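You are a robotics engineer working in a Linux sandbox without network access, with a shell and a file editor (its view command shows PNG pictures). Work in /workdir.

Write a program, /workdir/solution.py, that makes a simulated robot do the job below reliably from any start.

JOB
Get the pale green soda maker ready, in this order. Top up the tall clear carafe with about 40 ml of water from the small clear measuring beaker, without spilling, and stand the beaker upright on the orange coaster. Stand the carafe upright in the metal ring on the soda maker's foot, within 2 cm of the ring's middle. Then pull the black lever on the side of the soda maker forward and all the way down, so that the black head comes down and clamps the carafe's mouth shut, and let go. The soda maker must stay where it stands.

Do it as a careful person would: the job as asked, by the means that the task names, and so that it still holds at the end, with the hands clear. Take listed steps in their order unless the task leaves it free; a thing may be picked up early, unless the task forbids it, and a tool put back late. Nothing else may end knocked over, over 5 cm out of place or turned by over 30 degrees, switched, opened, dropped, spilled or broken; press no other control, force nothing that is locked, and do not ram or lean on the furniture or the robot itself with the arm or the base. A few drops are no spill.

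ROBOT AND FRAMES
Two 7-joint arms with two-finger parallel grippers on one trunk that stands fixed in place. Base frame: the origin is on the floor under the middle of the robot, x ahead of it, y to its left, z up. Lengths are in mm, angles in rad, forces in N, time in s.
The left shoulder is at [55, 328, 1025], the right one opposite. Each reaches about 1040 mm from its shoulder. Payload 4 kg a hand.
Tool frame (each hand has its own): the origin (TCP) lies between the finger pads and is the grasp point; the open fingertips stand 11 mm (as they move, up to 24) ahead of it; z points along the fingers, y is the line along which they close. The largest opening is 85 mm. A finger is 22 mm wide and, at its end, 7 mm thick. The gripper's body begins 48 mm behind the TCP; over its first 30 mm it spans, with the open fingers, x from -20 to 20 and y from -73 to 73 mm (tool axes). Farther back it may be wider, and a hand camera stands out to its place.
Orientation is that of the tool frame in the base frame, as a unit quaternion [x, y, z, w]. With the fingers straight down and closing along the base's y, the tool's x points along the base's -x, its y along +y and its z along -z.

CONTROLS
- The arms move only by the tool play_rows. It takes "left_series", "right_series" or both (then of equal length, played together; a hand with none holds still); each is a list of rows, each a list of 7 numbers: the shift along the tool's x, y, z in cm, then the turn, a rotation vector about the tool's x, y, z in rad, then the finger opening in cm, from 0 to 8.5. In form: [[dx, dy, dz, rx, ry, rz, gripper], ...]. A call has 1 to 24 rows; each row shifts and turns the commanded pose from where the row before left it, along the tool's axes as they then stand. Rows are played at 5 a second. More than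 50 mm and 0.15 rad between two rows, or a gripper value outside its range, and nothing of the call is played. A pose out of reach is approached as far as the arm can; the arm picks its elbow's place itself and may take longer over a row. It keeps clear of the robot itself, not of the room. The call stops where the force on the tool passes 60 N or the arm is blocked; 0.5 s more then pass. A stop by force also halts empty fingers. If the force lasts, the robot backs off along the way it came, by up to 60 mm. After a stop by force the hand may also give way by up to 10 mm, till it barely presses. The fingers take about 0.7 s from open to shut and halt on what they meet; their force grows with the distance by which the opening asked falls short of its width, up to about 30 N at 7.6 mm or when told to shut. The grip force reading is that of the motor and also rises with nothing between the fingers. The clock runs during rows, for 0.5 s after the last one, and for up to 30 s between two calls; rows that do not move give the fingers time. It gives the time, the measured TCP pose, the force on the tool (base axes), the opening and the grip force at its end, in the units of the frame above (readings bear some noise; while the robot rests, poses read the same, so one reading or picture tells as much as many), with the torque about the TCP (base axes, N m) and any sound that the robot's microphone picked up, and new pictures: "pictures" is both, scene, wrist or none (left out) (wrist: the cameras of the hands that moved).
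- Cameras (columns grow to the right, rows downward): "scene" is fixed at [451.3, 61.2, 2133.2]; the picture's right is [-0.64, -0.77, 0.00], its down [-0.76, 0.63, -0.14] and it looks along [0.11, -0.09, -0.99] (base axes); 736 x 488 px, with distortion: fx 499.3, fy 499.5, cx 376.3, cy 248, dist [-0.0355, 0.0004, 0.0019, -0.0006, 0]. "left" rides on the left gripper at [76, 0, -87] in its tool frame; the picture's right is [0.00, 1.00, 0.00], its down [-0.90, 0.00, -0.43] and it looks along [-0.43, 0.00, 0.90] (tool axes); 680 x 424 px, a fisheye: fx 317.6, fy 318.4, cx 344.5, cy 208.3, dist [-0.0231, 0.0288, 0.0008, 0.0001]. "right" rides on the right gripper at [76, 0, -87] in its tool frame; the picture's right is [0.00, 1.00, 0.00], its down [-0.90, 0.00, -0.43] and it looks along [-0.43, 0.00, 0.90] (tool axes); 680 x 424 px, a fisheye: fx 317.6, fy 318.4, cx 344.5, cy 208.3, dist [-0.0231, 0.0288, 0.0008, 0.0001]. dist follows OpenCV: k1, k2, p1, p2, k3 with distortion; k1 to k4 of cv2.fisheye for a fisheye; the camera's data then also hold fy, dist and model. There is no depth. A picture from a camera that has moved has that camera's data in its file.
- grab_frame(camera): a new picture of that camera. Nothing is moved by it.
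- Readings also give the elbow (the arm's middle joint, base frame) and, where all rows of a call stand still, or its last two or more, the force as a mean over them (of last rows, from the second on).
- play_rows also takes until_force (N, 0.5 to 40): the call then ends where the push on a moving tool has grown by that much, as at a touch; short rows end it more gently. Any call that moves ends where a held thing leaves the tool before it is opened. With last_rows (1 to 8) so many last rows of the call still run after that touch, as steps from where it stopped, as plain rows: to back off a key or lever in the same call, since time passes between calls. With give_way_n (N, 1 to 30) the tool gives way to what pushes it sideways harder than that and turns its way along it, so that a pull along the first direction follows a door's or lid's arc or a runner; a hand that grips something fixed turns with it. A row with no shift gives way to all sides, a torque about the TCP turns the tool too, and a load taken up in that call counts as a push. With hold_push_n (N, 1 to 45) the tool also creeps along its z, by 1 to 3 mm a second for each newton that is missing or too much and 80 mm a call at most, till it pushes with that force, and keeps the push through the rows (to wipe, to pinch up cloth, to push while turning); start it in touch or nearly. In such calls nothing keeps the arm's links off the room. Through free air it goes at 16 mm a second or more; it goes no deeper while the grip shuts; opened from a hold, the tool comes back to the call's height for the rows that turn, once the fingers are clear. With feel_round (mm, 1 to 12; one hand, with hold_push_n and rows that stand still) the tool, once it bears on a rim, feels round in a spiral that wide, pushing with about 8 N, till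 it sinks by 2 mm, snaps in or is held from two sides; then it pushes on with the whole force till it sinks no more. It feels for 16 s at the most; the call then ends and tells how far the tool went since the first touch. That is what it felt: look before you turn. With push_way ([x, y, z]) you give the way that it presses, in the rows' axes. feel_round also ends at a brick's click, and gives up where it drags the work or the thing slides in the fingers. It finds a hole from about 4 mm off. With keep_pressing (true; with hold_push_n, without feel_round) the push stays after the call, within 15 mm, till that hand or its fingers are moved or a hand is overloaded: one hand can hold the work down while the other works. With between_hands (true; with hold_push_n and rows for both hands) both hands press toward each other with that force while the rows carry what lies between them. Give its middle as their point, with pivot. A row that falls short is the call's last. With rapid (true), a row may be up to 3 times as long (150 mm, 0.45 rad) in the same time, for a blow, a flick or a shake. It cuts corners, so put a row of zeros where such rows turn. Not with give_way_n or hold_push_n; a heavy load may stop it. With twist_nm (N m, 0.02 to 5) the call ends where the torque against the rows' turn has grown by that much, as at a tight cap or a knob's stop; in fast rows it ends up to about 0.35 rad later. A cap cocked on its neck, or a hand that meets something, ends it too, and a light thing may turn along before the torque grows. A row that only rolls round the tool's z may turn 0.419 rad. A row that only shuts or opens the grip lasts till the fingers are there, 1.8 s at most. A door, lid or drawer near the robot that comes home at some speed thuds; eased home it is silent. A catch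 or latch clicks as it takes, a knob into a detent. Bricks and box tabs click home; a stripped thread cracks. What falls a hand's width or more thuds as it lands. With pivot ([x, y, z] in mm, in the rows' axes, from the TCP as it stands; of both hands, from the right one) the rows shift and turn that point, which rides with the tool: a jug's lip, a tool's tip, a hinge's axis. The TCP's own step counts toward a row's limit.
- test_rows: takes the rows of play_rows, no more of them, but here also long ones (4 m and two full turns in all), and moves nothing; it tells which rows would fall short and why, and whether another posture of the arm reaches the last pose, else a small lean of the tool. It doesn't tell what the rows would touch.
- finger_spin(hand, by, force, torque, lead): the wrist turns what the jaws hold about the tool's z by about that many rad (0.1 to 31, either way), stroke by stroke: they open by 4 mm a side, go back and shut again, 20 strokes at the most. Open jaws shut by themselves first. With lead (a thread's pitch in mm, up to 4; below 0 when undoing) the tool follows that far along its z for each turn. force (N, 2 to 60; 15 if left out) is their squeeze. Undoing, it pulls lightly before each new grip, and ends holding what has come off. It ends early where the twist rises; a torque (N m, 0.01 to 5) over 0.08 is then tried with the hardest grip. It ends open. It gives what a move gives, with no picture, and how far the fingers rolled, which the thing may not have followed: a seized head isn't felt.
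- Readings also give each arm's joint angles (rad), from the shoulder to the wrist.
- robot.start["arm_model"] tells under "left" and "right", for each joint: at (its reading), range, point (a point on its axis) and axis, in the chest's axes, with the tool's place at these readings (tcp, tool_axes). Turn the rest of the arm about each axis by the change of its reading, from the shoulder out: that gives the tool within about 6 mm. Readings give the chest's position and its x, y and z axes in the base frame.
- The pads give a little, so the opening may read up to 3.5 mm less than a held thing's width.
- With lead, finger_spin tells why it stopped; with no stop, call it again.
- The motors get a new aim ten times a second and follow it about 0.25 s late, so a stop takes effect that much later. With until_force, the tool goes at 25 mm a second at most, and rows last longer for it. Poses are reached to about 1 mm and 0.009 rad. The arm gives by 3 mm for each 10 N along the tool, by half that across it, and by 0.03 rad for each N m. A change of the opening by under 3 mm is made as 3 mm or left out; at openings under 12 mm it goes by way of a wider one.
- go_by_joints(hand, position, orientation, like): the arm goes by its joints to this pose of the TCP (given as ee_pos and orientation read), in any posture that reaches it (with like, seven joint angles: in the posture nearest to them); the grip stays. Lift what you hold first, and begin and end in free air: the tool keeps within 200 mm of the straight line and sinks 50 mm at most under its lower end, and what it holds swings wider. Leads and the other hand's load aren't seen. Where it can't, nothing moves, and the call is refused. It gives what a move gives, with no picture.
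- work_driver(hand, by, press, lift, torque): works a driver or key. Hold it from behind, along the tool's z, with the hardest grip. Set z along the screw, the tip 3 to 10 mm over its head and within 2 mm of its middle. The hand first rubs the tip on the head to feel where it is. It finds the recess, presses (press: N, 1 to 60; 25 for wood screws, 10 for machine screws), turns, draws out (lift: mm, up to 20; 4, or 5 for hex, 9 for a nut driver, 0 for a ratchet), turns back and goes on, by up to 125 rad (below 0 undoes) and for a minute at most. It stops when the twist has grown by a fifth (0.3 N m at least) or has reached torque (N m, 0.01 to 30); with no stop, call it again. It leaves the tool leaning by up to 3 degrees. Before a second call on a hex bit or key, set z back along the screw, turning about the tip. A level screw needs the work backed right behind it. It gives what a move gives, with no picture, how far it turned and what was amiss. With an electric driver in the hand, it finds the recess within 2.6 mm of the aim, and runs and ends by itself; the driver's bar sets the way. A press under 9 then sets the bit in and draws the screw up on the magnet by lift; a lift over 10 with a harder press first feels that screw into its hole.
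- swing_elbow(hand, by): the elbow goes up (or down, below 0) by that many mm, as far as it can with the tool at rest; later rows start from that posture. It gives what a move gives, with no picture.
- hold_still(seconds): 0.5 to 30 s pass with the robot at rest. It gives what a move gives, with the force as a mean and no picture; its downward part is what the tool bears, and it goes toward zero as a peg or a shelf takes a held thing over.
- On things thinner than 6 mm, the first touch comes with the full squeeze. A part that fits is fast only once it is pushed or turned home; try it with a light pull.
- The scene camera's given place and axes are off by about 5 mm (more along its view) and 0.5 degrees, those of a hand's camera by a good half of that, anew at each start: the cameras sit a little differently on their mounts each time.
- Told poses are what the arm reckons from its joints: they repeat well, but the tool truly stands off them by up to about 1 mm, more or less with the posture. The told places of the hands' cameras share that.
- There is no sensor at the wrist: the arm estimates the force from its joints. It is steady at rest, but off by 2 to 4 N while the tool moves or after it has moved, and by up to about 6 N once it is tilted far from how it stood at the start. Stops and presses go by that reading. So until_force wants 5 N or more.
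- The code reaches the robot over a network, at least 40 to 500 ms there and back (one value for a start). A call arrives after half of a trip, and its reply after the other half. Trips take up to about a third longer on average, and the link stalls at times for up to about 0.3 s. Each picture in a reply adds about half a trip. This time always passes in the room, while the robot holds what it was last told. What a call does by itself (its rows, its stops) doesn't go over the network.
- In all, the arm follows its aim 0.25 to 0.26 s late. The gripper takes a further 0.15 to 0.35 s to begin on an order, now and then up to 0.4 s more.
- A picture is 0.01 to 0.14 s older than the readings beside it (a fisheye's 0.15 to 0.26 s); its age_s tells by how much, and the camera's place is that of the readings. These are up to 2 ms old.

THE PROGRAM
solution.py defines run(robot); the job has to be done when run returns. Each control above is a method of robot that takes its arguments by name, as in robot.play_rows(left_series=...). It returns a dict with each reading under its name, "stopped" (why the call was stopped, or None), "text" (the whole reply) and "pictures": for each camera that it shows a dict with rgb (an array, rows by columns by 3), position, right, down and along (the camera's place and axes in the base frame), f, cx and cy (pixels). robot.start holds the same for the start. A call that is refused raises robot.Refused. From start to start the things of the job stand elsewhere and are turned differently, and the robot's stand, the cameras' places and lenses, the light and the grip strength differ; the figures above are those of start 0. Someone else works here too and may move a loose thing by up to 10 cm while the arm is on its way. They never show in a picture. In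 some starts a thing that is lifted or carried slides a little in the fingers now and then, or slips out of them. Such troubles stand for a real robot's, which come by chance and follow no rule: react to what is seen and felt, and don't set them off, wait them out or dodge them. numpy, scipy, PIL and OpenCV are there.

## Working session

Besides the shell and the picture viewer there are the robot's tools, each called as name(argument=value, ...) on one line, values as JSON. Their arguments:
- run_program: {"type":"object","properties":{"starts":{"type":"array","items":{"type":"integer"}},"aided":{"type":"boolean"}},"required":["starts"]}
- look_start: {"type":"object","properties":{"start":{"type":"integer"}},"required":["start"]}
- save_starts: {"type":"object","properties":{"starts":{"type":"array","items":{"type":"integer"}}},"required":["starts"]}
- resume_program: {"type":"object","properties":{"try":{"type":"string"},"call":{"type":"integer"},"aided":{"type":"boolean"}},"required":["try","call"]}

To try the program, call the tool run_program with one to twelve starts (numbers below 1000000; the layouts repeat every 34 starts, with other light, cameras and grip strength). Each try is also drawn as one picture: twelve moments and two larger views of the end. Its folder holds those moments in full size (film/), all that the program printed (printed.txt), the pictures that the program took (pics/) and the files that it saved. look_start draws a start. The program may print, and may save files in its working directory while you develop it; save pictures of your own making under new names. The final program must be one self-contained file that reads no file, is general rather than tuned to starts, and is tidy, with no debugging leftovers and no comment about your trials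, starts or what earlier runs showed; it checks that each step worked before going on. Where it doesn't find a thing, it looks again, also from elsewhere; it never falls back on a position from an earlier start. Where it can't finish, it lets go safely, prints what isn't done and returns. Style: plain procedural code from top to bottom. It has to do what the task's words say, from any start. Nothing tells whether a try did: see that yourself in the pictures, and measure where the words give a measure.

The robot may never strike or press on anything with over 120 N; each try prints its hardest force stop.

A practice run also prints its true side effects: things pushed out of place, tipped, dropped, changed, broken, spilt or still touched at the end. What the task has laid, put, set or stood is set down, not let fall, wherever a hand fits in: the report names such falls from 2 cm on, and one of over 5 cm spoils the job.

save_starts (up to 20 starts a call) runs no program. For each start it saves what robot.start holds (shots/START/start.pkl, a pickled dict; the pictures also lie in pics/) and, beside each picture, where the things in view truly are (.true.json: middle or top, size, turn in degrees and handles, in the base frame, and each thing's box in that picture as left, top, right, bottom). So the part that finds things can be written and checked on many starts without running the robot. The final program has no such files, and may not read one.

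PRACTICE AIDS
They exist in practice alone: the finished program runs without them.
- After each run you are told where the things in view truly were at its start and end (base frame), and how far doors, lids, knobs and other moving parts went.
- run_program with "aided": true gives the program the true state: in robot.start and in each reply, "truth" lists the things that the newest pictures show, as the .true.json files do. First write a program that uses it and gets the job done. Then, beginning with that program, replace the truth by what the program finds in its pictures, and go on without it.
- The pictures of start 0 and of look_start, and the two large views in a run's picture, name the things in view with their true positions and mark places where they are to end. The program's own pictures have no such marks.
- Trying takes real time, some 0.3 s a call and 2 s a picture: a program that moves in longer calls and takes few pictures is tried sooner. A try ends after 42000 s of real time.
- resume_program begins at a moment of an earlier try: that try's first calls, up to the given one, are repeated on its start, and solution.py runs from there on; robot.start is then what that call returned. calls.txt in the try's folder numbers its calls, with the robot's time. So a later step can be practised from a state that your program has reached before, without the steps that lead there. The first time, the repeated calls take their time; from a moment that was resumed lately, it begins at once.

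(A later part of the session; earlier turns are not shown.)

```bash
cd /workdir && cat src/p3_steps.py
```

```text
# ---------------------------------------------------------------- taking and setting down

def clear_ways(hand, ways, body, without=()):
    """The numbers of those ways, lists of tool poses, that are clear and in reach.

    The roomiest come first, and of about equally roomy ones the earliest.
    """
    rooms = [room([way[0]] + [pose for a, b in zip(way, way[1:]) for pose in steps(a, b, 25, 0.25)], body, without)
             for way in ways]
    for number in np.argsort(np.linspace(0, 100, len(ways)) ** 0.5 - np.minimum(rooms, 20)):
        if rooms[number] > LEAST_ROOM and reaches(hand, ways[number]):
            yield number


def best_way(hand, ways, body, without=()):
    return next((ways[number] for number in clear_ways(hand, ways, body, without)), None)


def needed(way):
    if way is None:
        raise NoRoom('there is no room for the hand')
    return way


def watch(target, avoid):
    """Takes the right camera to where it looks down at a point and keeps clear of the left hand."""
    eyes = [target + heading(azimuth * DEG) * reach + UP * height for height in (210, 250, 290)
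            for azimuth in (-140, -150, -160) for reach in (250, 290)]
    poses = [looking(eye, target) for eye in eyes] + [PARKED]
    body = hand_points(85)
    taken = spatial.cKDTree(np.concatenate([carry(pose, body) for pose in avoid]))
    ways = [[pose] for pose in poses if taken.query(carry(pose, body))[0].min() > 45]
    travel('right', needed(best_way('right', ways, body))[0])


def way_to_take(name, grips, serves, without=()):
    """The way in to the best of these grips that serves for what is to follow, or None."""
    ways = [[stood_off(S.at[name] @ grip), S.at[name] @ grip, raised(S.at[name] @ grip, 40)] for grip in grips]
    for number in clear_ways('left', ways, hand_points(OPENING[name]), [name, *without]):
        if serves(np.linalg.inv(grips[number])):
            return ways[number]
    return None


def take(name, grips, serves):
    """Looks at a thing from close by, grips it and lifts it a little."""
    way = needed(way_to_take(name, grips, serves))
    grip = np.linalg.inv(S.at[name]) @ way[1]
    set_fingers('left', min(OPENING.values()))
    travel('left', way[0])
    set_fingers('left', OPENING[name])
    check_things(name)
    slide('left', raised(stood_off(S.at[name] @ grip), -8))
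    free = slide('left', S.at[name] @ grip, 6, until_force=8)
    if not free:
        S.map[map_cells(carry(tool('left'), hand_points(OPENING[name])))] -= 25
    if not (free and 45 < set_fingers('left', 0) < 60):
        set_fingers('left', OPENING[name])
        slide('left', stood_off(S.aim['left']))
        raise Trouble(f'the {name} could not be gripped')
    S.held, S.in_hand = name, np.linalg.inv(grip)
    slide('left', raised(S.aim['left'], 25), 7)
    check_grip(look('left'))


def bring(goal):
    """Lifts what is held toward the height of the goal pose, as far as there is room, and carries it there."""
    here, rise = S.aim['left'], (goal @ S.in_hand)[2, 3] - held_pose()[2, 3]
    ways = [steps(here, raised(here, share * rise), 25) for share in (0.9, 0.7, 0.5, 0.3) if share * rise > 10]
    way = best_way('left', ways, laden(S.held, S.in_hand))
    if way:
        slide('left', way[-1], 14)
    travel('left', goal)


def ways_to_put(in_hand, place, azimuths, lead, height):
    """For each azimuth of the hand, its way to stand a thing on a place: ahead and above, over it, down and away."""
    upright = np.linalg.inv(in_hand)
    ways = []
    for azimuth in azimuths:
        down = standing(*place[:2], azimuth * DEG - azimuth_of(upright[:3, 0] + upright[:3, 2]), place[2]) @ upright
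        ahead = frame(-heading(azimuth * DEG) * lead) @ raised(down, height)
        ways.append([ahead, raised(down, 26), down, stood_off(down)])
    return ways


def let_go(name):
    """Opens the fingers round what stands, draws the hand back and looks whether the thing has stayed."""
    if S.held:
        release()
    set_fingers('left', OPENING[name])
    slide('left', stood_off(S.aim['left']), 12)
    return check_things(name)


def lower(down):
    """Lowers what is held till it bears; tells by how much it then stands too high."""
    slide('left', raised(down, 12), 6)
    if slide('left', raised(down, -14), 3, until_force=7):
        raise Trouble(f'the {S.held} met nothing to stand on')
    return tool('left')[2, 3] - down[2, 3]


def put_aside(*wishes):
    """Stands what is held on a roomy part of the counter, where the first wish that can be met is met."""
    name, before = S.held, S.at[S.held]
    places = S.counter_places
    merit = np.minimum(distance(places + 30 * UP), 105) - 0.15 * np.linalg.norm(places - before[:3, 3], axis=1)
    if name == 'beaker':
        yaws = np.array([180, 0, 155, -25]) * DEG
    else:
        yaws = azimuth_of(held_pose()[:3, 0]) + np.array([0, 0.4, -0.4])
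    stands = [standing(*place[:2], yaw) for place in places[np.argsort(-merit)[:50]] for yaw in yaws]
    ways = [[stood_off(down), down] for down in stands @ np.linalg.inv(S.in_hand)]
    numbers = list(clear_ways('left', ways, np.r_[laden(name, S.in_hand), hand_points(OPENING[name])]))
    if not numbers:
        raise NoRoom(f'there is no room to set the {name} down')

    def meets(wish, number):
        S.held, S.at[name] = None, stands[number]
        met = wish()
        S.held, S.at[name] = name, before
        return met

    number = next((number for wish in wishes for number in numbers if meets(wish, number)), numbers[0])
    bring(ways[number][0])
    check_grip(check_things(None))
    down = stands[number] @ np.linalg.inv(S.in_hand)
    slide('left', raised(down, 25))
    lower(down)
    let_go(name)


def back_off():
    """Takes the left hand up or back from the things, and then opens it or takes its load out of the view."""
    here, body = S.aim['left'], laden(S.held, S.in_hand) if S.held else hand_points(S.now['left_finger_gap'])
    ends = [raised(drawn_back(here, back), up) for back, up in ((0, 110), (50, 70), (0, 50), (120, 0))]
    slide('left', (best_way('left', [steps(here, end, 25) for end in ends], body, ['beaker', 'carafe']) or [here])[-1])
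    if not S.held:
        return set_fingers('left', 85)
    ways = [way[:1] for height in (160, 120) for x in (540, 480)
            for way in ways_to_put(S.in_hand, [x, 330, COUNTER], (0, -20, -40, -60), 0, height)]
    travel('left', (best_way('left', ways, body) or [S.aim['left']])[0])


# ---------------------------------------------------------------- the job

def beaker_grips(pitches):
    """Grips across the beaker's top, the squarest first; only steep fingers fit in close to spout and handle."""
    return [pointing([0, 0, BEAKER_TOP - 21], (side + offset) * DEG, pitch * DEG)
            for offset in (0, 14, -14, 28, -28, 40, -40, 52, -52) for pitch in pitches for side in (180, 0)
            if abs(offset) < 30 or abs(pitch - 90) < 15]


def carafe_grips():
    return [pointing([0, 0, NECK], azimuth * DEG - azimuth_of(S.at['carafe'][:3, 0]), 8 * DEG)
            for azimuth in (-20, -35, -5, -50, -65, 10, -80, -95)]


def pouring(in_hand, style, tilt, above=0.0):
    """The tool pose that holds the tilted beaker with its spout just over the carafe's mouth.

    The style is the azimuth of the stream and the least height of the spout over the mouth.
    """
    azimuth, least = style
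    height = CARAFE_TOP + max(least, (21 * np.cos(tilt) - 1) / np.sin(tilt)) + above
    lip = S.at['carafe'][:3, 3] + height * UP - 8 * heading(azimuth)
    beaker = frame(lip, turn(azimuth * UP) @ turn([0, tilt, 0])) @ frame([-SPOUT, 0, -BEAKER_TOP])
    return beaker @ np.linalg.inv(in_hand)


def way_to_pour(in_hand, style):
    tipping = [pouring(in_hand, style, tilt * DEG) for tilt in (30, 45, 60, 80)]
    return [pouring(in_hand, style, READY_TILT, 40), *tipping]


def pouring_style(in_hand):
    """The best style of pouring with this grip, or None."""
    toward_arm = azimuth_of(forward('left', joints('left'))[1][1] - S.at['carafe'][:3, 3])
    beaker = solid_points('beaker')
    body = np.r_[hand_points(54), carry(in_hand, beaker[beaker[:, 0] < -10])]
    for least in (13, 22):
        styles = [(toward_arm + offset * DEG, least) for offset in (0, -15, 15, -30, 30, -45, 45, -60, -75)]
        for number in clear_ways('left', [way_to_pour(in_hand, style) for style in styles], body, ['beaker']):
            return styles[number]
    return None


def take_beaker(grips, serves):
    """Takes the beaker in a grip that serves, setting it and the carafe aside in turn till there is such a grip."""
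    any_grip = beaker_grips([90, 78, 102, 60])

    def ready():
        return way_to_take('beaker', grips, serves) is not None

    def movable():
        return serves(np.linalg.inv(grips[0])) and way_to_take('beaker', any_grip, np.any) is not None

    if S.held == 'beaker' and serves(S.in_hand):
        return
    for _ in range(4):
        moved = S.held
        if S.held:
            put_aside(ready, movable)
        if ready():
            return take('beaker', grips, serves)
        if moved != 'beaker' and movable():
            take('beaker', any_grip, np.any)
        else:
            needed(way_to_take('beaker', any_grip, np.any, ['carafe']))
            take('carafe', carafe_grips(), np.any)
    raise NoRoom('there is no room to take the beaker')


def gauge():
    """Holds the beaker upright before the right camera, with the fingers to the sides, and reads its water's height."""
    eye, place = np.array([340.0, 70, 1225]), np.array([470.0, 210, 1185])
    for attempt in range(3):
        askew = azimuth_of(S.in_hand[1]) % np.pi - np.pi / 2
        stands = [frame(place, turn([0, -lean * DEG, 0]) @ turn((yaw * DEG - askew) * UP))
                  for lean in (0, 10) for yaw in np.roll([-135, 45, -150, 30, -120, 60], -attempt)]
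        ways = [[pose, raised(pose, -30)] for pose in stands @ np.linalg.inv(S.in_hand)]
        try:
            bring(needed(best_way('left', ways, laden('beaker', S.in_hand)))[0])
        except NoRoom:
            continue
        travel('right', looking(eye, place - 55 * UP))
        views = look('left', 'right')
        check_grip(views)
        for _ in range(2):
            slide('left', raised(S.aim['left'], -15), 5)
            views += look('right')
        level = water_level(views[1:])
        log('LEVEL', level, S.dbg)
        travel('right', PARKED)
        if level:
            return level
    return 0.0


def pour(style, level):
    """Tips the beaker briskly, so that the stream holds together, just as far as leaves this level in it."""
    most = np.interp(level, *np.transpose(TILT_FOR_LEVEL))
    log('POUR', level, most)
    slide('left', pouring(S.in_hand, style, 30 * DEG), 8)
    tilts = np.r_[np.linspace(30, most, 9)[1:], [most] * 5, np.linspace(most, 30, 8)[1:]]
    play('left', [pouring(S.in_hand, style, tilt * DEG) for tilt in tilts])
    slide('left', pouring(S.in_hand, style, READY_TILT, 40), 10)


def top_up():
    if S.poured > ENOUGH_ML:
        return
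    take_beaker(beaker_grips([90, 78, 102]), lambda in_hand: pouring_style(in_hand) is not None)
    for pours in range(4):
        level = gauge()
        if S.first_level is None and level < BEAKER_FLOOR + ENOUGH_ML / ML_PER_MM:
            raise Trouble('the beaker does not show enough water')
        S.first_level = S.first_level or level
        S.poured = (S.first_level - max(level, BEAKER_FLOOR)) * ML_PER_MM
        if S.poured > ENOUGH_ML:
            return
        if pours < 3:
            check_things('carafe')
            style = needed(pouring_style(S.in_hand))
            travel('left', pouring(S.in_hand, style, READY_TILT, 40))
            check_grip(check_things('carafe'))
            pour(style, S.first_level - WANTED_ML / ML_PER_MM - 1.5 * pours)
    raise Trouble('too little water has left the beaker')


def way_to_coaster(in_hand):
    ways = [way for aside in (0, -11, 11) for way in ways_to_put(
        in_hand, S.at['coaster'][:3, 3] + [0, aside, COASTER_TOP], (0, -8, 8, -16, 16, -25, 25, -40), 55, 75)]
    body = np.r_[laden('beaker', in_hand), hand_points(OPENING['beaker'])]
    return best_way('left', ways, body, ['coaster', 'beaker'])


def way_to_ring(in_hand):
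    ways = ways_to_put(in_hand, carry(S.at['maker'], [0, 0, FOOT_TOP]), (-35, -25, -45, -15, -5), 125, 32)
    return best_way('left', ways, hand_points(85), ['carafe'])


def stand_on(base, way_to):
    """Takes what is held over its base, looks, and lowers it till it sits there."""
    check_grip(check_things(base))
    slide('left', needed(way_to(S.in_hand))[1], 10)
    for leeway in (5, 6.5, 8):
        check_grip(check_things(None))
        over, down = needed(way_to(S.in_hand))[1:3]
        slide('left', over, 5)
        height = lower(down)
        log('TOUCH', height)
        if height < leeway:
            return
        slide('left', over, 6)
    raise Trouble(f'the {S.held} does not settle in its place')


def stands_on(name, base, within):
    return S.held != name and apart(S.at[name], S.at[base]) < within


def beaker_to_coaster():
    if not stands_on('beaker', 'coaster', 20):
        take_beaker(beaker_grips([44, 56, 32, 66]), lambda in_hand: way_to_coaster(in_hand) is not None)
        bring(needed(way_to_coaster(S.in_hand))[0])
        stand_on('coaster', way_to_coaster)
        let_go('beaker')
        S.watched.discard('beaker')


def leave_centred():
    """Lets go of the carafe in the ring, and shifts it while its mouth is off the middle of the narrow head."""
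    for last in (False, False, True):
        grip, views = S.aim['left'], let_go('carafe')
        shift = (settled(views, HEAD, S.at['maker']) - settled(views, MOUTH, S.at['carafe']))[:3, 3] * [1, 1, 0]
        log('MISS', np.round(shift[:2], 1).tolist())
        if last or np.linalg.norm(shift) < 2.2:
            return
        if slide('left', grip, 6, until_force=8) and 45 < set_fingers('left', 0) < 60:
            play('left', [frame(share * shift + height * UP) @ grip
                          for share, height in ((0, 3), (0.8, 3), (0.8, 1), (0.8, 0))])


def carafe_to_ring():
    if not stands_on('carafe', 'maker', 8):
        if not S.held:
            take('carafe', carafe_grips(), lambda in_hand: way_to_ring(in_hand) is not None)
        way = needed(way_to_ring(S.in_hand))
        bring(way[0])
        watch(carry(S.at['maker'], [0, 0, 110]), way)
        stand_on('maker', way_to_ring)
        leave_centred()


def on_lever(angle):
    """The tool pose that pinches the lever when it has been pulled by this angle.

    The hand turns with the lever as far as the wrist allows, so that the pads do not drag on it.
    """
    pinched = LEVER_PIVOT + turn([0, -angle, 0]) @ [0, 0, 76]
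    return S.at['maker'] @ drawn_back(pointing(pinched, 0, max(20 * DEG - angle, -25 * DEG)), 4)


def clamp():
    travel('left', looking(carry(S.at['maker'], [-190, 130, 380]), carry(S.at['maker'], [0, 0, 220])))
    start = lever_angle(look('left'))
    log('LEVER', start / DEG)
    if start > LEVER_DOWN:
        return
    set_fingers('right', 36)
    travel('right', drawn_back(on_lever(start), 70))
    check_things('maker')
    if slide('right', on_lever(start), 6, until_force=10) and 8 < set_fingers('right', 0) < 20:
        play('right', [on_lever(angle) for angle in np.arange(start, LEVER_DOWN, 2.5 * DEG)])
        play('right', [on_lever(angle) for angle in LEVER_DOWN + np.arange(24) * DEG], until_force=13)
    set_fingers('right', 26)
    slide('right', drawn_back(S.aim['right'], 100), 10)
    slide('right', drawn_back(on_lever(0), 130))
    end = lever_angle(look('left'))
    log('LEVER', end / DEG)
    if end < LEVER_DOWN:
        raise Trouble('the lever is not all the way down')


def withdraw():
    travel('right', PARKED)
    travel('left', looking(*LOOKOUTS[3][1:]))


def run(robot):
    S.robot, S.now, S.held, S.at = robot, dict(robot.start), None, {}
    S.aim = {hand: tool(hand) for hand in ('left', 'right')}
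    S.opening = {'left': 85.0, 'right': 85.0}
    S.mount = {camera: np.zeros(6) for camera in ('left', 'right', 'scene')}
    S.first_view = view_of('scene', robot.start['pictures']['scene'])
    S.front, S.counter_places, S.watched = 300, [], set(SOLIDS)
    x, y, z = MAP_GRID
    set_map((x > 400) & (z < COUNTER + 200) | (x > 630) | (x > 280) & (y < -460))
    S.poured, S.first_level = 0.0, None

    job = {'top up the carafe': top_up, 'stand the beaker on the coaster': beaker_to_coaster,
           'stand the carafe in the ring': carafe_to_ring, 'pull the lever down': clamp, 'clear the hands': withdraw}
    done, margin = 0, 12
    for attempt in range(8):
        try:
            if attempt:
                back_off()
            else:
                for hand, y in (('right', -320), ('left', 320)):
                    hop(hand, posture(hand, pointing([380, y, 1200], 0, 60 * DEG)))
            survey(attempt)
            for done, step in enumerate(job.values()):
                step()
            print(f'Done: about {S.poured:.0f} ml added, beaker on the coaster, carafe clamped in the ring.')
            return
        except (Trouble, robot.Refused) as trouble:
            print('Looking again, because', trouble)
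            log('TROUBLE', trouble)
            if isinstance(trouble, NoRoom) and margin:
                S.map, margin = S.map + 4, margin - 4

    try:
        if S.held:
            put_aside()
        back_off()
    except (Trouble, robot.Refused) as trouble:
        print('While letting go:', trouble)
    print('Not done:', ', '.join(list(job)[done:]))
```

```bash
cd /workdir && cat src/p2_vision.py
```

```text
# ---------------------------------------------------------------- outlines

def edge(points, radius=0.0, near_side=False):
    """The pieces of a line as pairs of (x, y, z, radius, near_side).

    With a radius, the line is the middle of something round, whose edge shows to one side of it.
    With near_side, it runs round an upright wall and shows only where that faces the camera.
    """
    points = np.c_[points, np.broadcast_to(radius, len(points)), np.full(len(points), near_side)]
    along = np.r_[0, np.cumsum(np.linalg.norm(np.diff(points[:, :3], axis=0), axis=1))]
    marks = np.linspace(0, along[-1], int(along[-1] / 3) + 2)
    even = np.stack([np.interp(marks, along, part) for part in points.T], -1)
    return np.stack([even[:-1], even[1:]], 1)


def tube(points, radius):
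    return np.r_[edge(points, radius), edge(points, -np.array(radius))]


def arc(radius, z, start=0, end=360, x=0, y=0):
    return circle(radius, z, 200, start * DEG, end * DEG) + [x, y, 0]


def sides(profile, x=0.0):
    """The outline of an upright round thing, from pairs of height and radius."""
    return tube([[x, 0, z] for z, _ in profile], [radius for _, radius in profile])


LEVER = tube([[0, 0, 30], [0, 0, 88]], 6.3)
HEAD = np.r_[sides([(264, 30.8), (279, 30.8)]), edge(arc(31, 263.2), 0, True), edge(arc(31, 278.4), 0, True),
             edge(arc(30, 281.5)), edge(arc(12, 298), 0, True)]
# What looks the same from all round, and what shows how a thing is turned.
ROUND = {
    'beaker': np.r_[edge(arc(24, 70, 40, 320)), edge(arc(26, 70, 40, 320)), sides([(4, 26), (70, 26)]),
                    edge(arc(26, 1), 0, True)],
    'carafe': np.r_[edge(arc(25.2, 194)), edge(arc(28.1, 194)), edge(arc(39.2, 5), 0, True),
                    sides([(6, 39.2), (122, 39.2), (145, 34), (165, 27.5), (192, 27.8)])],
    'coaster': edge(arc(44.8, 3.4), -3.4),
    'maker': np.r_[tube(arc(47, 20.3), 4.6), sides([(264, 30.8), (279, 30.8)])],
}
MOUTH = ROUND['carafe'][ROUND['carafe'][:, 0, 2] > 160]
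TURNED = {
    'beaker': np.r_[tube([[-27, 0, 60], [-48, 0, 60], [-56, 0, 56], [-59, 0, 48], [-59, 0, 28], [-52, 0, 19],
                          [-27, 0, 17]], 5.5),
                    tube([[19.2, -16, 70], [30, -4, 70], [31.6, 0, 70], [30, 4, 70], [19.2, 16, 70]], 0.9)],
    'maker': np.r_[sides([(30, 43.5), (250, 43.5)], 107), LEVER + [*LEVER_PIVOT, 0, 0],
                   edge(np.r_[[[100, 51.5, 9]], arc(30, 9, 90, 180, -28, 21.5),
                              arc(30, 9, 180, 270, -28, -21.5), [[100, -51.5, 9]]], -11.6)],
}
FINGERS = np.concatenate([edge(np.array(line) * [1, side, 1]) for side in (1, -1) for line in (
    [[10.5, 44.4, -26], [10.5, 44.4, 10.5]], [[10.5, 49.6, -26], [10.5, 49.6, 10.5]],
    [[10.5, 44.4, -26], [10.5, 49.6, -26]], [[10.5, 43, 10.5], [10.5, 49.6, 10.5]],
    [[10.5, 42.5, 10.5], [-10.7, 42.5, 10.5]], [[-10.7, 42.5, 10.5], [-10.7, 42.5, -26]])])


def outline(name):
    return np.r_[ROUND[name], TURNED[name]] if name in TURNED else ROUND[name]


# ---------------------------------------------------------------- pictures

def project(view, points):
    """The pixels at which points appear."""
    x, y, z = np.moveaxis((points - view.pose[:3, 3]) @ view.pose[:3, :3], -1, 0)
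    k = view.lens['dist']
    if view.lens['model'] == 'fisheye':
        off_axis = np.hypot(x, y) + 1e-9
        angle = np.minimum(np.arctan2(off_axis, z), 1.6)
        scale = angle * np.polyval([k[3], k[2], k[1], k[0], 1], angle ** 2) / off_axis
        u, v = x * scale, y * scale
    else:
        x, y = x / z, y / z
        square = x * x + y * y
        scale = np.polyval([k[4], k[1], k[0], 1], square) + 2 * (k[2] * y + k[3] * x)
        u, v = x * scale + k[3] * square, y * scale + k[2] * square
    return np.stack([view.lens['cx'] + view.lens['f'] * u, view.lens['cy'] + view.lens['fy'] * v], -1)


def sample(image, pixels):
    """The values of an image at these pixels, and zero outside it."""
    flat = pixels.reshape(-1, 2).astype(np.float32)
    table = np.resize(flat, (len(flat) // 1024 + 1, 1024, 2))
    values = cv2.remap(image, table, None, cv2.INTER_LINEAR)
    return values.reshape(-1, *image.shape[2:])[:len(flat)].reshape(pixels.shape[:-1] + image.shape[2:])


def nudge(change):
    """The pose for a small shift and turn."""
    return frame(change[:3], turn(change[3:6]))


def covered(view, bodies):
    """The part of a picture that these convex bodies, each given as points, cover."""
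    mask = np.zeros(view.grey.shape, np.uint8)
    for points in bodies:
        ahead = points[(points - view.pose[:3, 3]) @ view.pose[:3, 2] > 5]
        if len(ahead):
            cv2.fillConvexPoly(mask, cv2.convexHull(np.int32(project(view, ahead))), 1)
    return mask > 0


def robot_parts(hand, seen_by):
    """The parts of a hand and its arm that a camera may see."""
    half = S.now[hand + '_finger_gap'] / 2
    finger = [box_points(-12, 12, half - 1, half + 10, -34, 26 - half ** 2 / 140),
              box_points(-20, 20, half - 8, half + 31, -60, -13 - half ** 2 / 140),
              box_points(-22, 22, 0, 72, -90, -56)]
    if hand == seen_by:
        return [carry(tool(hand), part * [1, side, 1]) for part in finger for side in (1, -1)]
    ball = np.r_[circle(65, 0, 8), circle(42, 50, 6), circle(42, -50, 6)]
    return [carry(tool(hand), hand_points(2 * half))] + [ball + point for point in arm_points(hand, joints(hand))]


def solid_parts(name, pose):
    return [carry(pose, np.r_[circle(radius + 3, bottom), circle(radius + 3, top)] + [x, y, 0])
            for x, y, radius, bottom, top in SOLIDS[name]]


def look(*cameras):
    """New views from these cameras, with the robot at rest."""
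    wait(0.5)
    return [view_of(camera, S.robot.grab_frame(camera=camera)['pictures'][camera]) for camera in cameras]


def view_of(camera, picture):
    """A picture with its camera's pose, the part not hidden by the robot or its load, and how the edges in it run."""
    told = frame(picture['position'], np.transpose([picture['right'], picture['down'], picture['along']]))
    view = SimpleNamespace(camera=camera, lens=picture, told=told, pose=told @ nudge(S.mount[camera]),
                           rgb=np.float32(picture['rgb']), grey=np.float32(picture['rgb']).mean(2))
    view.left, view.tool = tool('left'), tool('right' if camera == 'right' else 'left')
    rows, columns = np.indices(view.grey.shape)
    in_lens = np.hypot(columns - picture['cx'], rows - picture['cy']) < picture['f'] * 1.07
    load = solid_parts(S.held, held_pose()) if S.held else []
    view.clear = in_lens & ~covered(view, robot_parts('left', camera) + robot_parts('right', camera) + load)
    down, across = np.gradient(cv2.GaussianBlur(view.grey, None, 0.8))
    strength = cv2.GaussianBlur(across ** 2 + down ** 2, None, 2.5) + 2.0 ** 2
    view.edges = np.dstack([across ** 2 - down ** 2, 2 * across * down]) / strength[..., None]
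    return view


def trace(view, pieces, pose):
    """The pixel in the middle of each piece of an outline, the way across it there, and its length in pixels.

    The pose may be a stack of poses.
    """
    points = pieces[..., :3] @ np.swapaxes(pose[..., None, :3, :3], -1, -2) + pose[..., None, None, :3, 3]
    along, radius = points[..., 1:, :] - points[..., :1, :], pieces[..., 3:4]
    size = np.linalg.norm(along, axis=-1, keepdims=True)
    along, flare = along / size, np.diff(radius, axis=-2) / size
    rise = ((view.pose[:3, 3] - points) * along).sum(-1, keepdims=True)
    to_eye = view.pose[:3, 3] - points - rise * along
    away = np.linalg.norm(to_eye, axis=-1, keepdims=True)
    toward = np.clip((radius + flare * rise) / away, -1, 1)
    aside = np.cross(to_eye, along)
    ends = project(view, points + radius / away * (toward * to_eye + np.sqrt(1 - toward ** 2) * aside))
    shown = pieces[:, 0, 4] * (aside[..., 0, :] * pose[..., None, :3, 2]).sum(-1) >= 0
    run = ends[..., 1, :] - ends[..., 0, :]
    length = np.linalg.norm(run, axis=-1) + 1e-9
    return ends.mean(-2), run[..., ::-1] * [-1, 1] / length[..., None], length * shown


def edge_along(edges, pixels, across):
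    """How strongly an edge runs through each pixel at right angles to across."""
    field, x, y = sample(edges, pixels), across[..., 0], across[..., 1]
    return field[..., 0] * (x * x - y * y) + field[..., 1] * 2 * x * y


def in_sight(view, pieces, pixels):
    return sample(np.float32(view.clear | (pieces is FINGERS)), pixels)


def match(views, pieces, poses, blur=1.0):
    """For each pose, the mean edge strength along the outline, and the share of the outline that is in sight."""
    total, seen, whole = 0, 0, 0
    for view in views:
        pixels, across, length = trace(view, pieces, poses)
        weight = length * in_sight(view, pieces, pixels)
        total += (weight * edge_along(cv2.GaussianBlur(view.edges, None, blur), pixels, across)).sum(-1)
        seen, whole = seen + weight.sum(-1), whole + length.sum(-1)
    return total / (seen + 0.15 * whole), seen / whole


def settle(scene, spreads, reaches=(3, 2, 1.5, 1, 1)):
    """The changes, expected within these spreads, that lay outlines best on the edges in the pictures.

    scene(changes) lists a view, the pieces of an outline and their pose for everything that is to match.
    """
    spreads = np.array(spreads, float)
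    found, offsets = np.zeros(len(spreads)), np.linspace(-3, 3, 25)
    for reach in reaches:
        parts = scene(found * spreads)
        traces = [trace(*part) for part in parts]
        across = np.concatenate([part[1] for part in traces])
        pixels = np.concatenate([part[0] for part in traces])
        slopes = np.transpose([((np.concatenate([trace(*part)[0] for part in scene((found + step) * spreads)]) - pixels)
                                * across).sum(1) * 100 for step in np.eye(len(found)) / 100])
        ladder = reach * offsets[:, None]
        edges = np.concatenate([edge_along(view.edges, middle[:, None] + ladder * way[:, None], way[:, None])
                                for (view, _, _), (middle, way, _) in zip(parts, traces)]).clip(0) ** 2
        lengths = np.concatenate([length * in_sight(view, pieces, middle)
                                  for (view, pieces, _), (middle, _, length) in zip(parts, traces)])
        change = np.zeros(len(found))
        for _ in range(10):
            near = edges * np.exp(-0.5 * (offsets - slopes @ change[:, None] / reach) ** 2)
            share = lengths / 40 / (near.sum(1) + 2) / reach ** 2
            change = np.linalg.solve((slopes.T * share * near.sum(1)) @ slopes + np.eye(len(found)),
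                                     slopes.T @ (share * (near @ offsets) * reach) - found)
        found += change
    return found * spreads


# ---------------------------------------------------------------- finding things

def shifted(pose, change):
    """A standing pose, moved along the counter and turned."""
    return frame([*change[:2], 0]) @ pose @ frame(rotation=turn(change[2] * UP))


def orange_share(views, pose):
    red, green, blue = np.concatenate([sample(view.rgb, project(view, carry(pose, circle(35, 6)))) for view in views]).T
    return np.mean((red > 1.5 * green) & (green > 1.3 * blue))


def settled(views, pieces, pose):
    return shifted(pose, settle(lambda change: [(view, pieces, shifted(pose, change)) for view in views], [3, 3, 0.05]))


def fit(name, views, pose):
    """The standing pose near this one that fits the pictures best, and how well it does."""
    if name in TURNED:
        turns = pose @ np.array([standing(0, 0, yaw, 0) for yaw in np.arange(0, 360, 2) * DEG])
        pose = turns[match(views, TURNED[name], turns, 2)[0].argmax()]
    pose = settled(views, outline(name), pose)
    return pose, match(views, outline(name), pose)[0] * (name != 'coaster' or orange_share(views, pose) > 0.1)


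def search(name, views, middle, reach):
    """The best fit of a thing within reach of a place."""
    offsets = np.arange(-reach, reach + 1, 5.0)
    poses = np.tile(frame(middle), (len(offsets), len(offsets), 1, 1))
    poses[..., 0, 3] += offsets[:, None]
    poses[..., 1, 3] += offsets
    poses[..., 2, 3] = ground(name, poses[..., 3])
    scores = np.concatenate([match(views, ROUND[name][::5], rows, 2)[0] for rows in np.array_split(poses, reach // 20)])
    scores *= poses[..., 0, 3] > S.front
    peaks = (scores == ndimage.maximum_filter(scores, 5))
    likely = poses[peaks][np.argsort(-scores[peaks])[:8]]
    fits = [fit(name, views, pose) for pose in likely]
    S.dbg = fits
    return max(fits, key=lambda found: found[1])


def unmasked(views):
    """The views with nothing left out, for looking at what is held."""
    return [SimpleNamespace(**{**vars(view), 'clear': np.ones_like(view.clear)}) for view in views]


def fit_held(views):
    """How the held thing sits between the fingers, and how well that fits."""
    views, hand, pieces, shifts = unmasked(views), views[0].left, outline(S.held), np.arange(-18, 19, 1.5)
    grid = np.moveaxis(np.meshgrid(shifts, shifts, np.arange(-16, 17, 4) * DEG), 0, -1)
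    slips = np.array([nudge([x, 0, z, 0, swing, 0]) for x, z, swing in grid.reshape(-1, 3)])
    scores = [match(views, pieces[::2], hand @ part @ S.in_hand, 1.5)[0] for part in np.split(slips, 5)]
    scores = np.reshape(scores, grid.shape[:3]) - np.linalg.norm(grid / [300, 300, 2.5], axis=-1)
    peaks = np.flatnonzero(scores == ndimage.maximum_filter(scores, 3))
    fits = []
    for slip in [np.eye(4), *slips[peaks[np.argsort(-scores.flat[peaks])[:5]]]]:
        slip = nudge(settle(lambda change: [(view, pieces, hand @ nudge(change) @ slip @ S.in_hand) for view in views],
                            [1.5, 0.7, 1.5, 0.01, 0.015 * len(views), 0.015], (2, 1.5, 1, 1))) @ slip
        doubt = np.linalg.norm(np.r_[slip[:3, 3] / 300, slip[0, 2] / 2.5])
        fits.append((slip @ S.in_hand, match(views, pieces, hand @ slip @ S.in_hand)[0] - doubt))
    return max(fits, key=lambda found: found[1])


def find_mount(views):
    """Finds from the open fingers roughly how a hand's camera sits on its mount."""
    shifts = np.array([frame(shift) for shift in np.indices((19, 19, 19)).reshape(3, -1).T - 9.0])
    scores = sum(np.concatenate([match([view], FINGERS, view.told @ np.linalg.inv(view.told @ part) @ view.tool, 1.5)[0]
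                                 for part in np.split(shifts, 19)]) for view in views)
    S.mount[views[0].camera] = np.r_[shifts[scores.argmax(), :3, 3], 0, 0, 0]
    for view in views:
        view.pose = view.told @ shifts[scores.argmax()]


def calibrate(views):
    """Finds how the hands' cameras sit on their mounts, together with the places of the things found so far."""
    def scene(change):
        for view in views:
            view.pose = view.told @ nudge(S.mount[view.camera] + change[:12].reshape(2, 6)[int(view.camera == 'right')])
        return [(view, FINGERS, view.tool) for view in views] + [
            (view, outline(name), shifted(pose, change[12 + 3 * k:]))
            for view in views for k, (name, pose) in enumerate(S.at.items())]

    change = settle(scene, [2, 2, 2, 0.006, 0.006, 0.006] * 2 + [5, 5, 0.05] * len(S.at), (4, 3, 2, 1.5, 1, 1, 1))
    scene(change)
    S.at = {name: shifted(pose, change[12 + 3 * k:]) for k, (name, pose) in enumerate(S.at.items())}
    S.mount.update(left=S.mount['left'] + change[:6], right=S.mount['right'] + change[6:12])


# ---------------------------------------------------------------- the other things on the counter

def bare_counter(view, points):
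    """What a view shows of these points on the counter.

    Returns where it shows bare counter, where it shows anything but the robot and the things of the job,
    and where it shows the beaker or the carafe with nothing before it, how far away that is.
    """
    pixels = project(view, points)
    clear = sample(np.float32(view.clear), pixels) > 0.99
    behind = {name: sample(np.float32(covered(view, solid_parts(name, pose))), pixels) > 0.01
              for name, pose in S.at.items()}
    seen = clear & ~np.any(list(behind.values()), 0)
    colour = sample(cv2.GaussianBlur(view.rgb, None, 1), pixels)
    between = seen & np.any([np.linalg.norm(points - pose[:3, 3], axis=-1) < 130 for pose in S.at.values()], 0)
    ratio = (colour + 12) / (np.median(colour[between], 0) + 12)
    glass = np.max([behind[name] * np.float32(apart(S.at[name], view.pose)) for name in ('beaker', 'carafe')], 0)
    return (seen & (ratio.mean(-1) < 1.9) & (ratio.max(-1) < 1.3 * ratio.min(-1)), seen,
            glass * (clear & (ratio.mean(-1) < 3)))


def map_counter(views):
    """Maps how far each point is from the other things: what lies before bare counter or glass in a picture is air.

    Dark appliances pass for counter, so what stands at the back is taken to be a tall block that reaches to the wall.
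    What ends the counter at a side is taken to stand out before it, and cupboards to hang over its back.
    """
    cells, (x, y, z) = np.moveaxis(MAP_GRID, 0, -1), MAP_GRID
    plan = np.dstack([*(MAP_CORNER[:2, None, None] + np.indices(np.multiply(MAP_SIZE[:2], 4)) * MAP_CELL / 4)])
    bare, seen, glass = map(np.array, zip(*[bare_counter(view, np.insert(plan, 2, COUNTER, -1)) for view in views]))
    counter = ndimage.binary_opening((bare.sum(0) >= 2) & (bare.sum(0) > 0.35 * seen.sum(0)), iterations=2)
    parts = ndimage.label(counter)[0]
    counter = parts == np.bincount(parts[counter]).argmax()
    air = np.zeros(MAP_SIZE, bool)
    for view, depth, taken in zip(views, np.where(bare & counter, 2000, glass), seen & ~bare):
        depth *= ndimage.distance_transform_edt(~taken) * MAP_CELL / 4 > (18 if view.camera == 'scene' else 8)
        eye, depth = view.pose[:3, 3], ndimage.minimum_filter(depth, 2)
        for level in range(MAP_SIZE[2]):
            out = cells[:, :, level, :2] - eye[:2]
            behind = eye[:2] + out * (eye[2] - COUNTER) / max(eye[2] - z[0, 0, level], 1)
            free_for = sample(depth, (behind - MAP_CORNER[:2])[..., ::-1] * 4 / MAP_CELL)
            air[..., level] |= free_for > np.linalg.norm(out, axis=-1)

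    S.front = front = np.percentile(plan[counter.argmax(0)[counter.sum(0) > 40], 0, 0], 25)
    air |= x < front + 15
    for name, pose in S.at.items():
        around = np.linalg.norm(cells[:, :, 0] - pose[:3, 3], axis=-1) < 200
        air[around, :30] |= gap_to(name, pose, cells[around, :30].reshape(-1, 3)).reshape(-1, 30) < 12
    full = np.zeros(MAP_SIZE, bool)
    full[..., 0] = ndimage.binary_opening(~air[..., 0], np.ones((4, 4)), border_value=1)
    for level in range(1, MAP_SIZE[2]):
        full[..., level] = ~air[..., level] & ndimage.maximum_filter(full[..., level - 1], 3 if level < 10 else 1)
    appliances = (full & (x > front + 260) & (x < front + 420))[..., :12].any((0, 2), keepdims=True)
    full |= ndimage.maximum_filter(appliances, 3) & (x > front + 220) | (x > front + 280) & (z > COUNTER + 500)
    walls = (full & (x < front + 60) & (z > COUNTER + 450)).any((0, 2), keepdims=True)
    full |= ndimage.maximum_filter(walls, 3) & (x > front - 140)
    set_map(full)
    S.counter_places = cells[::2, ::2, 0][((x > front + 60) & (x < front + 260))[::2, ::2, 0]] - 5 * UP
    S.dbg = bare, seen, counter, full


# ---------------------------------------------------------------- the water and the lever

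def water_level(views):
    """The height of the water in the held beaker, from views of its side; zero where no line stands out."""
    heights, scores = np.arange(10, 62, 0.1), 0
    for view in unmasked(views):
        pose = view.left @ S.in_hand
        line = edge(arc(24.3, 0), 0, True)
        line[..., 2] = -(line[..., :2] @ pose[2, :2]) / pose[2, 2]
        scores += match([view], line, pose @ np.array([frame(height * UP) for height in heights]))[0] / len(views)
    S.dbg = heights, scores
    level = heights[scores.argmax()]
    return level * (scores.max() > max(scores[abs(heights - level) > 5].max(), 0) + 0.2)


def lever_angle(views):
    """How far the lever is down, as it and the head that it drives show."""
    angles = np.arange(0, 88) * DEG
    levers = S.at['maker'] @ np.array([frame(LEVER_PIVOT, turn([0, -angle, 0])) for angle in angles])
    heads = np.array([raised(S.at['maker'], -HEAD_TRAVEL * np.sin(1.06 * angle)) for angle in angles])
    return angles[(match(views, LEVER, levers)[0] + match(views, HEAD, heads)[0]).argmax()]


# ---------------------------------------------------------------- looking round

LOOKOUTS = [('left', (380, 130, 1330), (660, 70, 950)), ('left', (520, 190, 1340), (640, 130, 910)),
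            ('left', (470, 450, 1330), (640, 130, 930)), ('left', (355, 330, 1335), (640, 80, 950)),
            ('right', (400, -70, 1300), (660, 30, 980)), ('right', (520, -90, 1340), (640, -20, 910)),
            ('right', (355, -270, 1335), (640, 20, 950))]
PARKED = looking(*LOOKOUTS[-1][1:])
LEAST_SCORE = {'maker': 0.4, 'coaster': 0.5, 'carafe': 0.42, 'beaker': 0.33}


def survey(attempt):
    """Finds the things of the job from the lookouts, which differ a little at each attempt.

    The first time that all are found, it also calibrates the cameras and maps the counter.
    """
    views = []
    for hand, eye, target in LOOKOUTS:
        if hand == 'right' or not S.held:
            try:
                way = route(hand, looking(eye + min(attempt, 1) * 35 * heading(2.4 * attempt), target))
            except Trouble:
                continue
            for q in way:
                hop(hand, q)
            views += look(hand)
    if not views:
        raise Trouble('no lookout can be reached')
    first = not len(S.counter_places)
    for hand in {view.camera for view in views if first}:
        find_mount([view for view in views if view.camera == hand])
    for name in LEAST_SCORE:
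        if name != S.held:
            pose, score = search(name, views, [660, 40, COUNTER], 350)
            log('survey', name, pose, score, [found[1] for found in S.dbg])
            if score < LEAST_SCORE[name]:
                raise Trouble(f'the {name} was not found')
            S.at[name] = pose
            if first and name in ('coaster', 'beaker'):
                calibrate(views)
    if first:
        map_counter(views + [S.first_view] + look('scene'))


def apart(a, b):
    return np.linalg.norm(a[:2, 3] - b[:2, 3])


def check_things(wanted):
    """Places the wanted thing exactly, and checks that no other has been moved; returns the hands' views.

    The others may be hidden, so each of them gives rise to one more survey at the most.
    """
    views = look('left', 'right')
    for name, before in S.at.items():
        if name == wanted or name != S.held and name in S.watched:
            pose, score = fit(name, views, before)
            log('check', name + '*' * (name == wanted), pose, score, [])
            if score < LEAST_SCORE[name] + 0.1:
                other, other_score = search(name, views, before[:3, 3], 125)
                log('search', name + '*' * (name == wanted), other, other_score, [found[1] for found in S.dbg])
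                if other_score > score + 0.15:
                    pose, score = other, other_score
            if score > LEAST_SCORE[name] + 0.15 * (name != wanted) and apart(pose, before) > 10:
                S.at[name] = pose
                S.watched.discard(name)
                raise Trouble(f'the {name} has been moved')
            if name == wanted:
                if score < LEAST_SCORE[name] or name in TURNED and np.linalg.norm(turn_between(pose, before)) > 0.3:
                    raise Trouble(f'the {name} is not seen as it stood')
                S.at[name] = pose
    return views


def check_grip(views):
    """Finds how the held thing now sits between the fingers."""
    in_hand, score = fit_held(views)
    log('held', S.held, in_hand, score, [])
    if score > 0.25:
        S.in_hand = in_hand
```

```bash
cd /workdir && cat gv.py; ls runs
```

```text
"""Montage of the gauge pictures of a final-build run. gv.py RUN"""
from vt import *
import json
ims=[]
for d in sorted(glob.glob('runs/%03d_start*'%int(sys.argv[1])),key=lambda d:int(d.split('start')[1])):
    G=[]
    for f in sorted(glob.glob(d+'/pics/*_right.json'),key=lambda f:int(f.split('/')[-1].split('_')[0])):
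        j=json.load(open(f))
        if np.linalg.norm(np.subtract(j['position'],[340,70,1225]))<6: G.append((f,j))
    for k in range(1,len(G),3):
        f,j=G[k]; v=SimpleNamespace(lens=j,pose=frame(j['position'],np.transpose([j['right'],j['down'],j['along']])),rgb=np.float32(cv2.imread(f[:-4]+'png')[...,::-1]),n='%s.%d'%(d.split('start')[1],k//3))
        ims.append(draw(v,[],[470,210,1205],(58,72),2))
mont(ims,8,'v/a.png')
003_start1
004_start1
005_start1
006_start1
007_start1
008_start1
009_start2
009_start5
009_start8
010_start0
010_start12
010_start14
010_start16
010_start18
010_start23
010_start24
010_start3
010_start4
010_start7
011_start24
012_start0
012_start12
013_start0
013_start1
013_start12
013_start18
013_start6
013_start9
014_start0
014_start18
014_start23
014_start4
015_start4
016_start0
016_start12
016_start16
016_start18
016_start23
016_start30
016_start7
016_start9
017_start0
017_start16
017_start18
017_start23
017_start26
017_start33
017_start5
017_start7
018_start35
018_start36
018_start37
018_start40
018_start42
018_start44
018_start45
018_start58
020_start47
020_start48
020_start49
020_start51
020_start53
020_start54
020_start55
020_start56
021_start56
022_start56
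023_start56
024_start56
025_start56
026_start56
027_start56
028_start56
029_start44
030_start56
031_start56
032_start56
```

```bash
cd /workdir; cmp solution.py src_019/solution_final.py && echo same
```

```text
same
```

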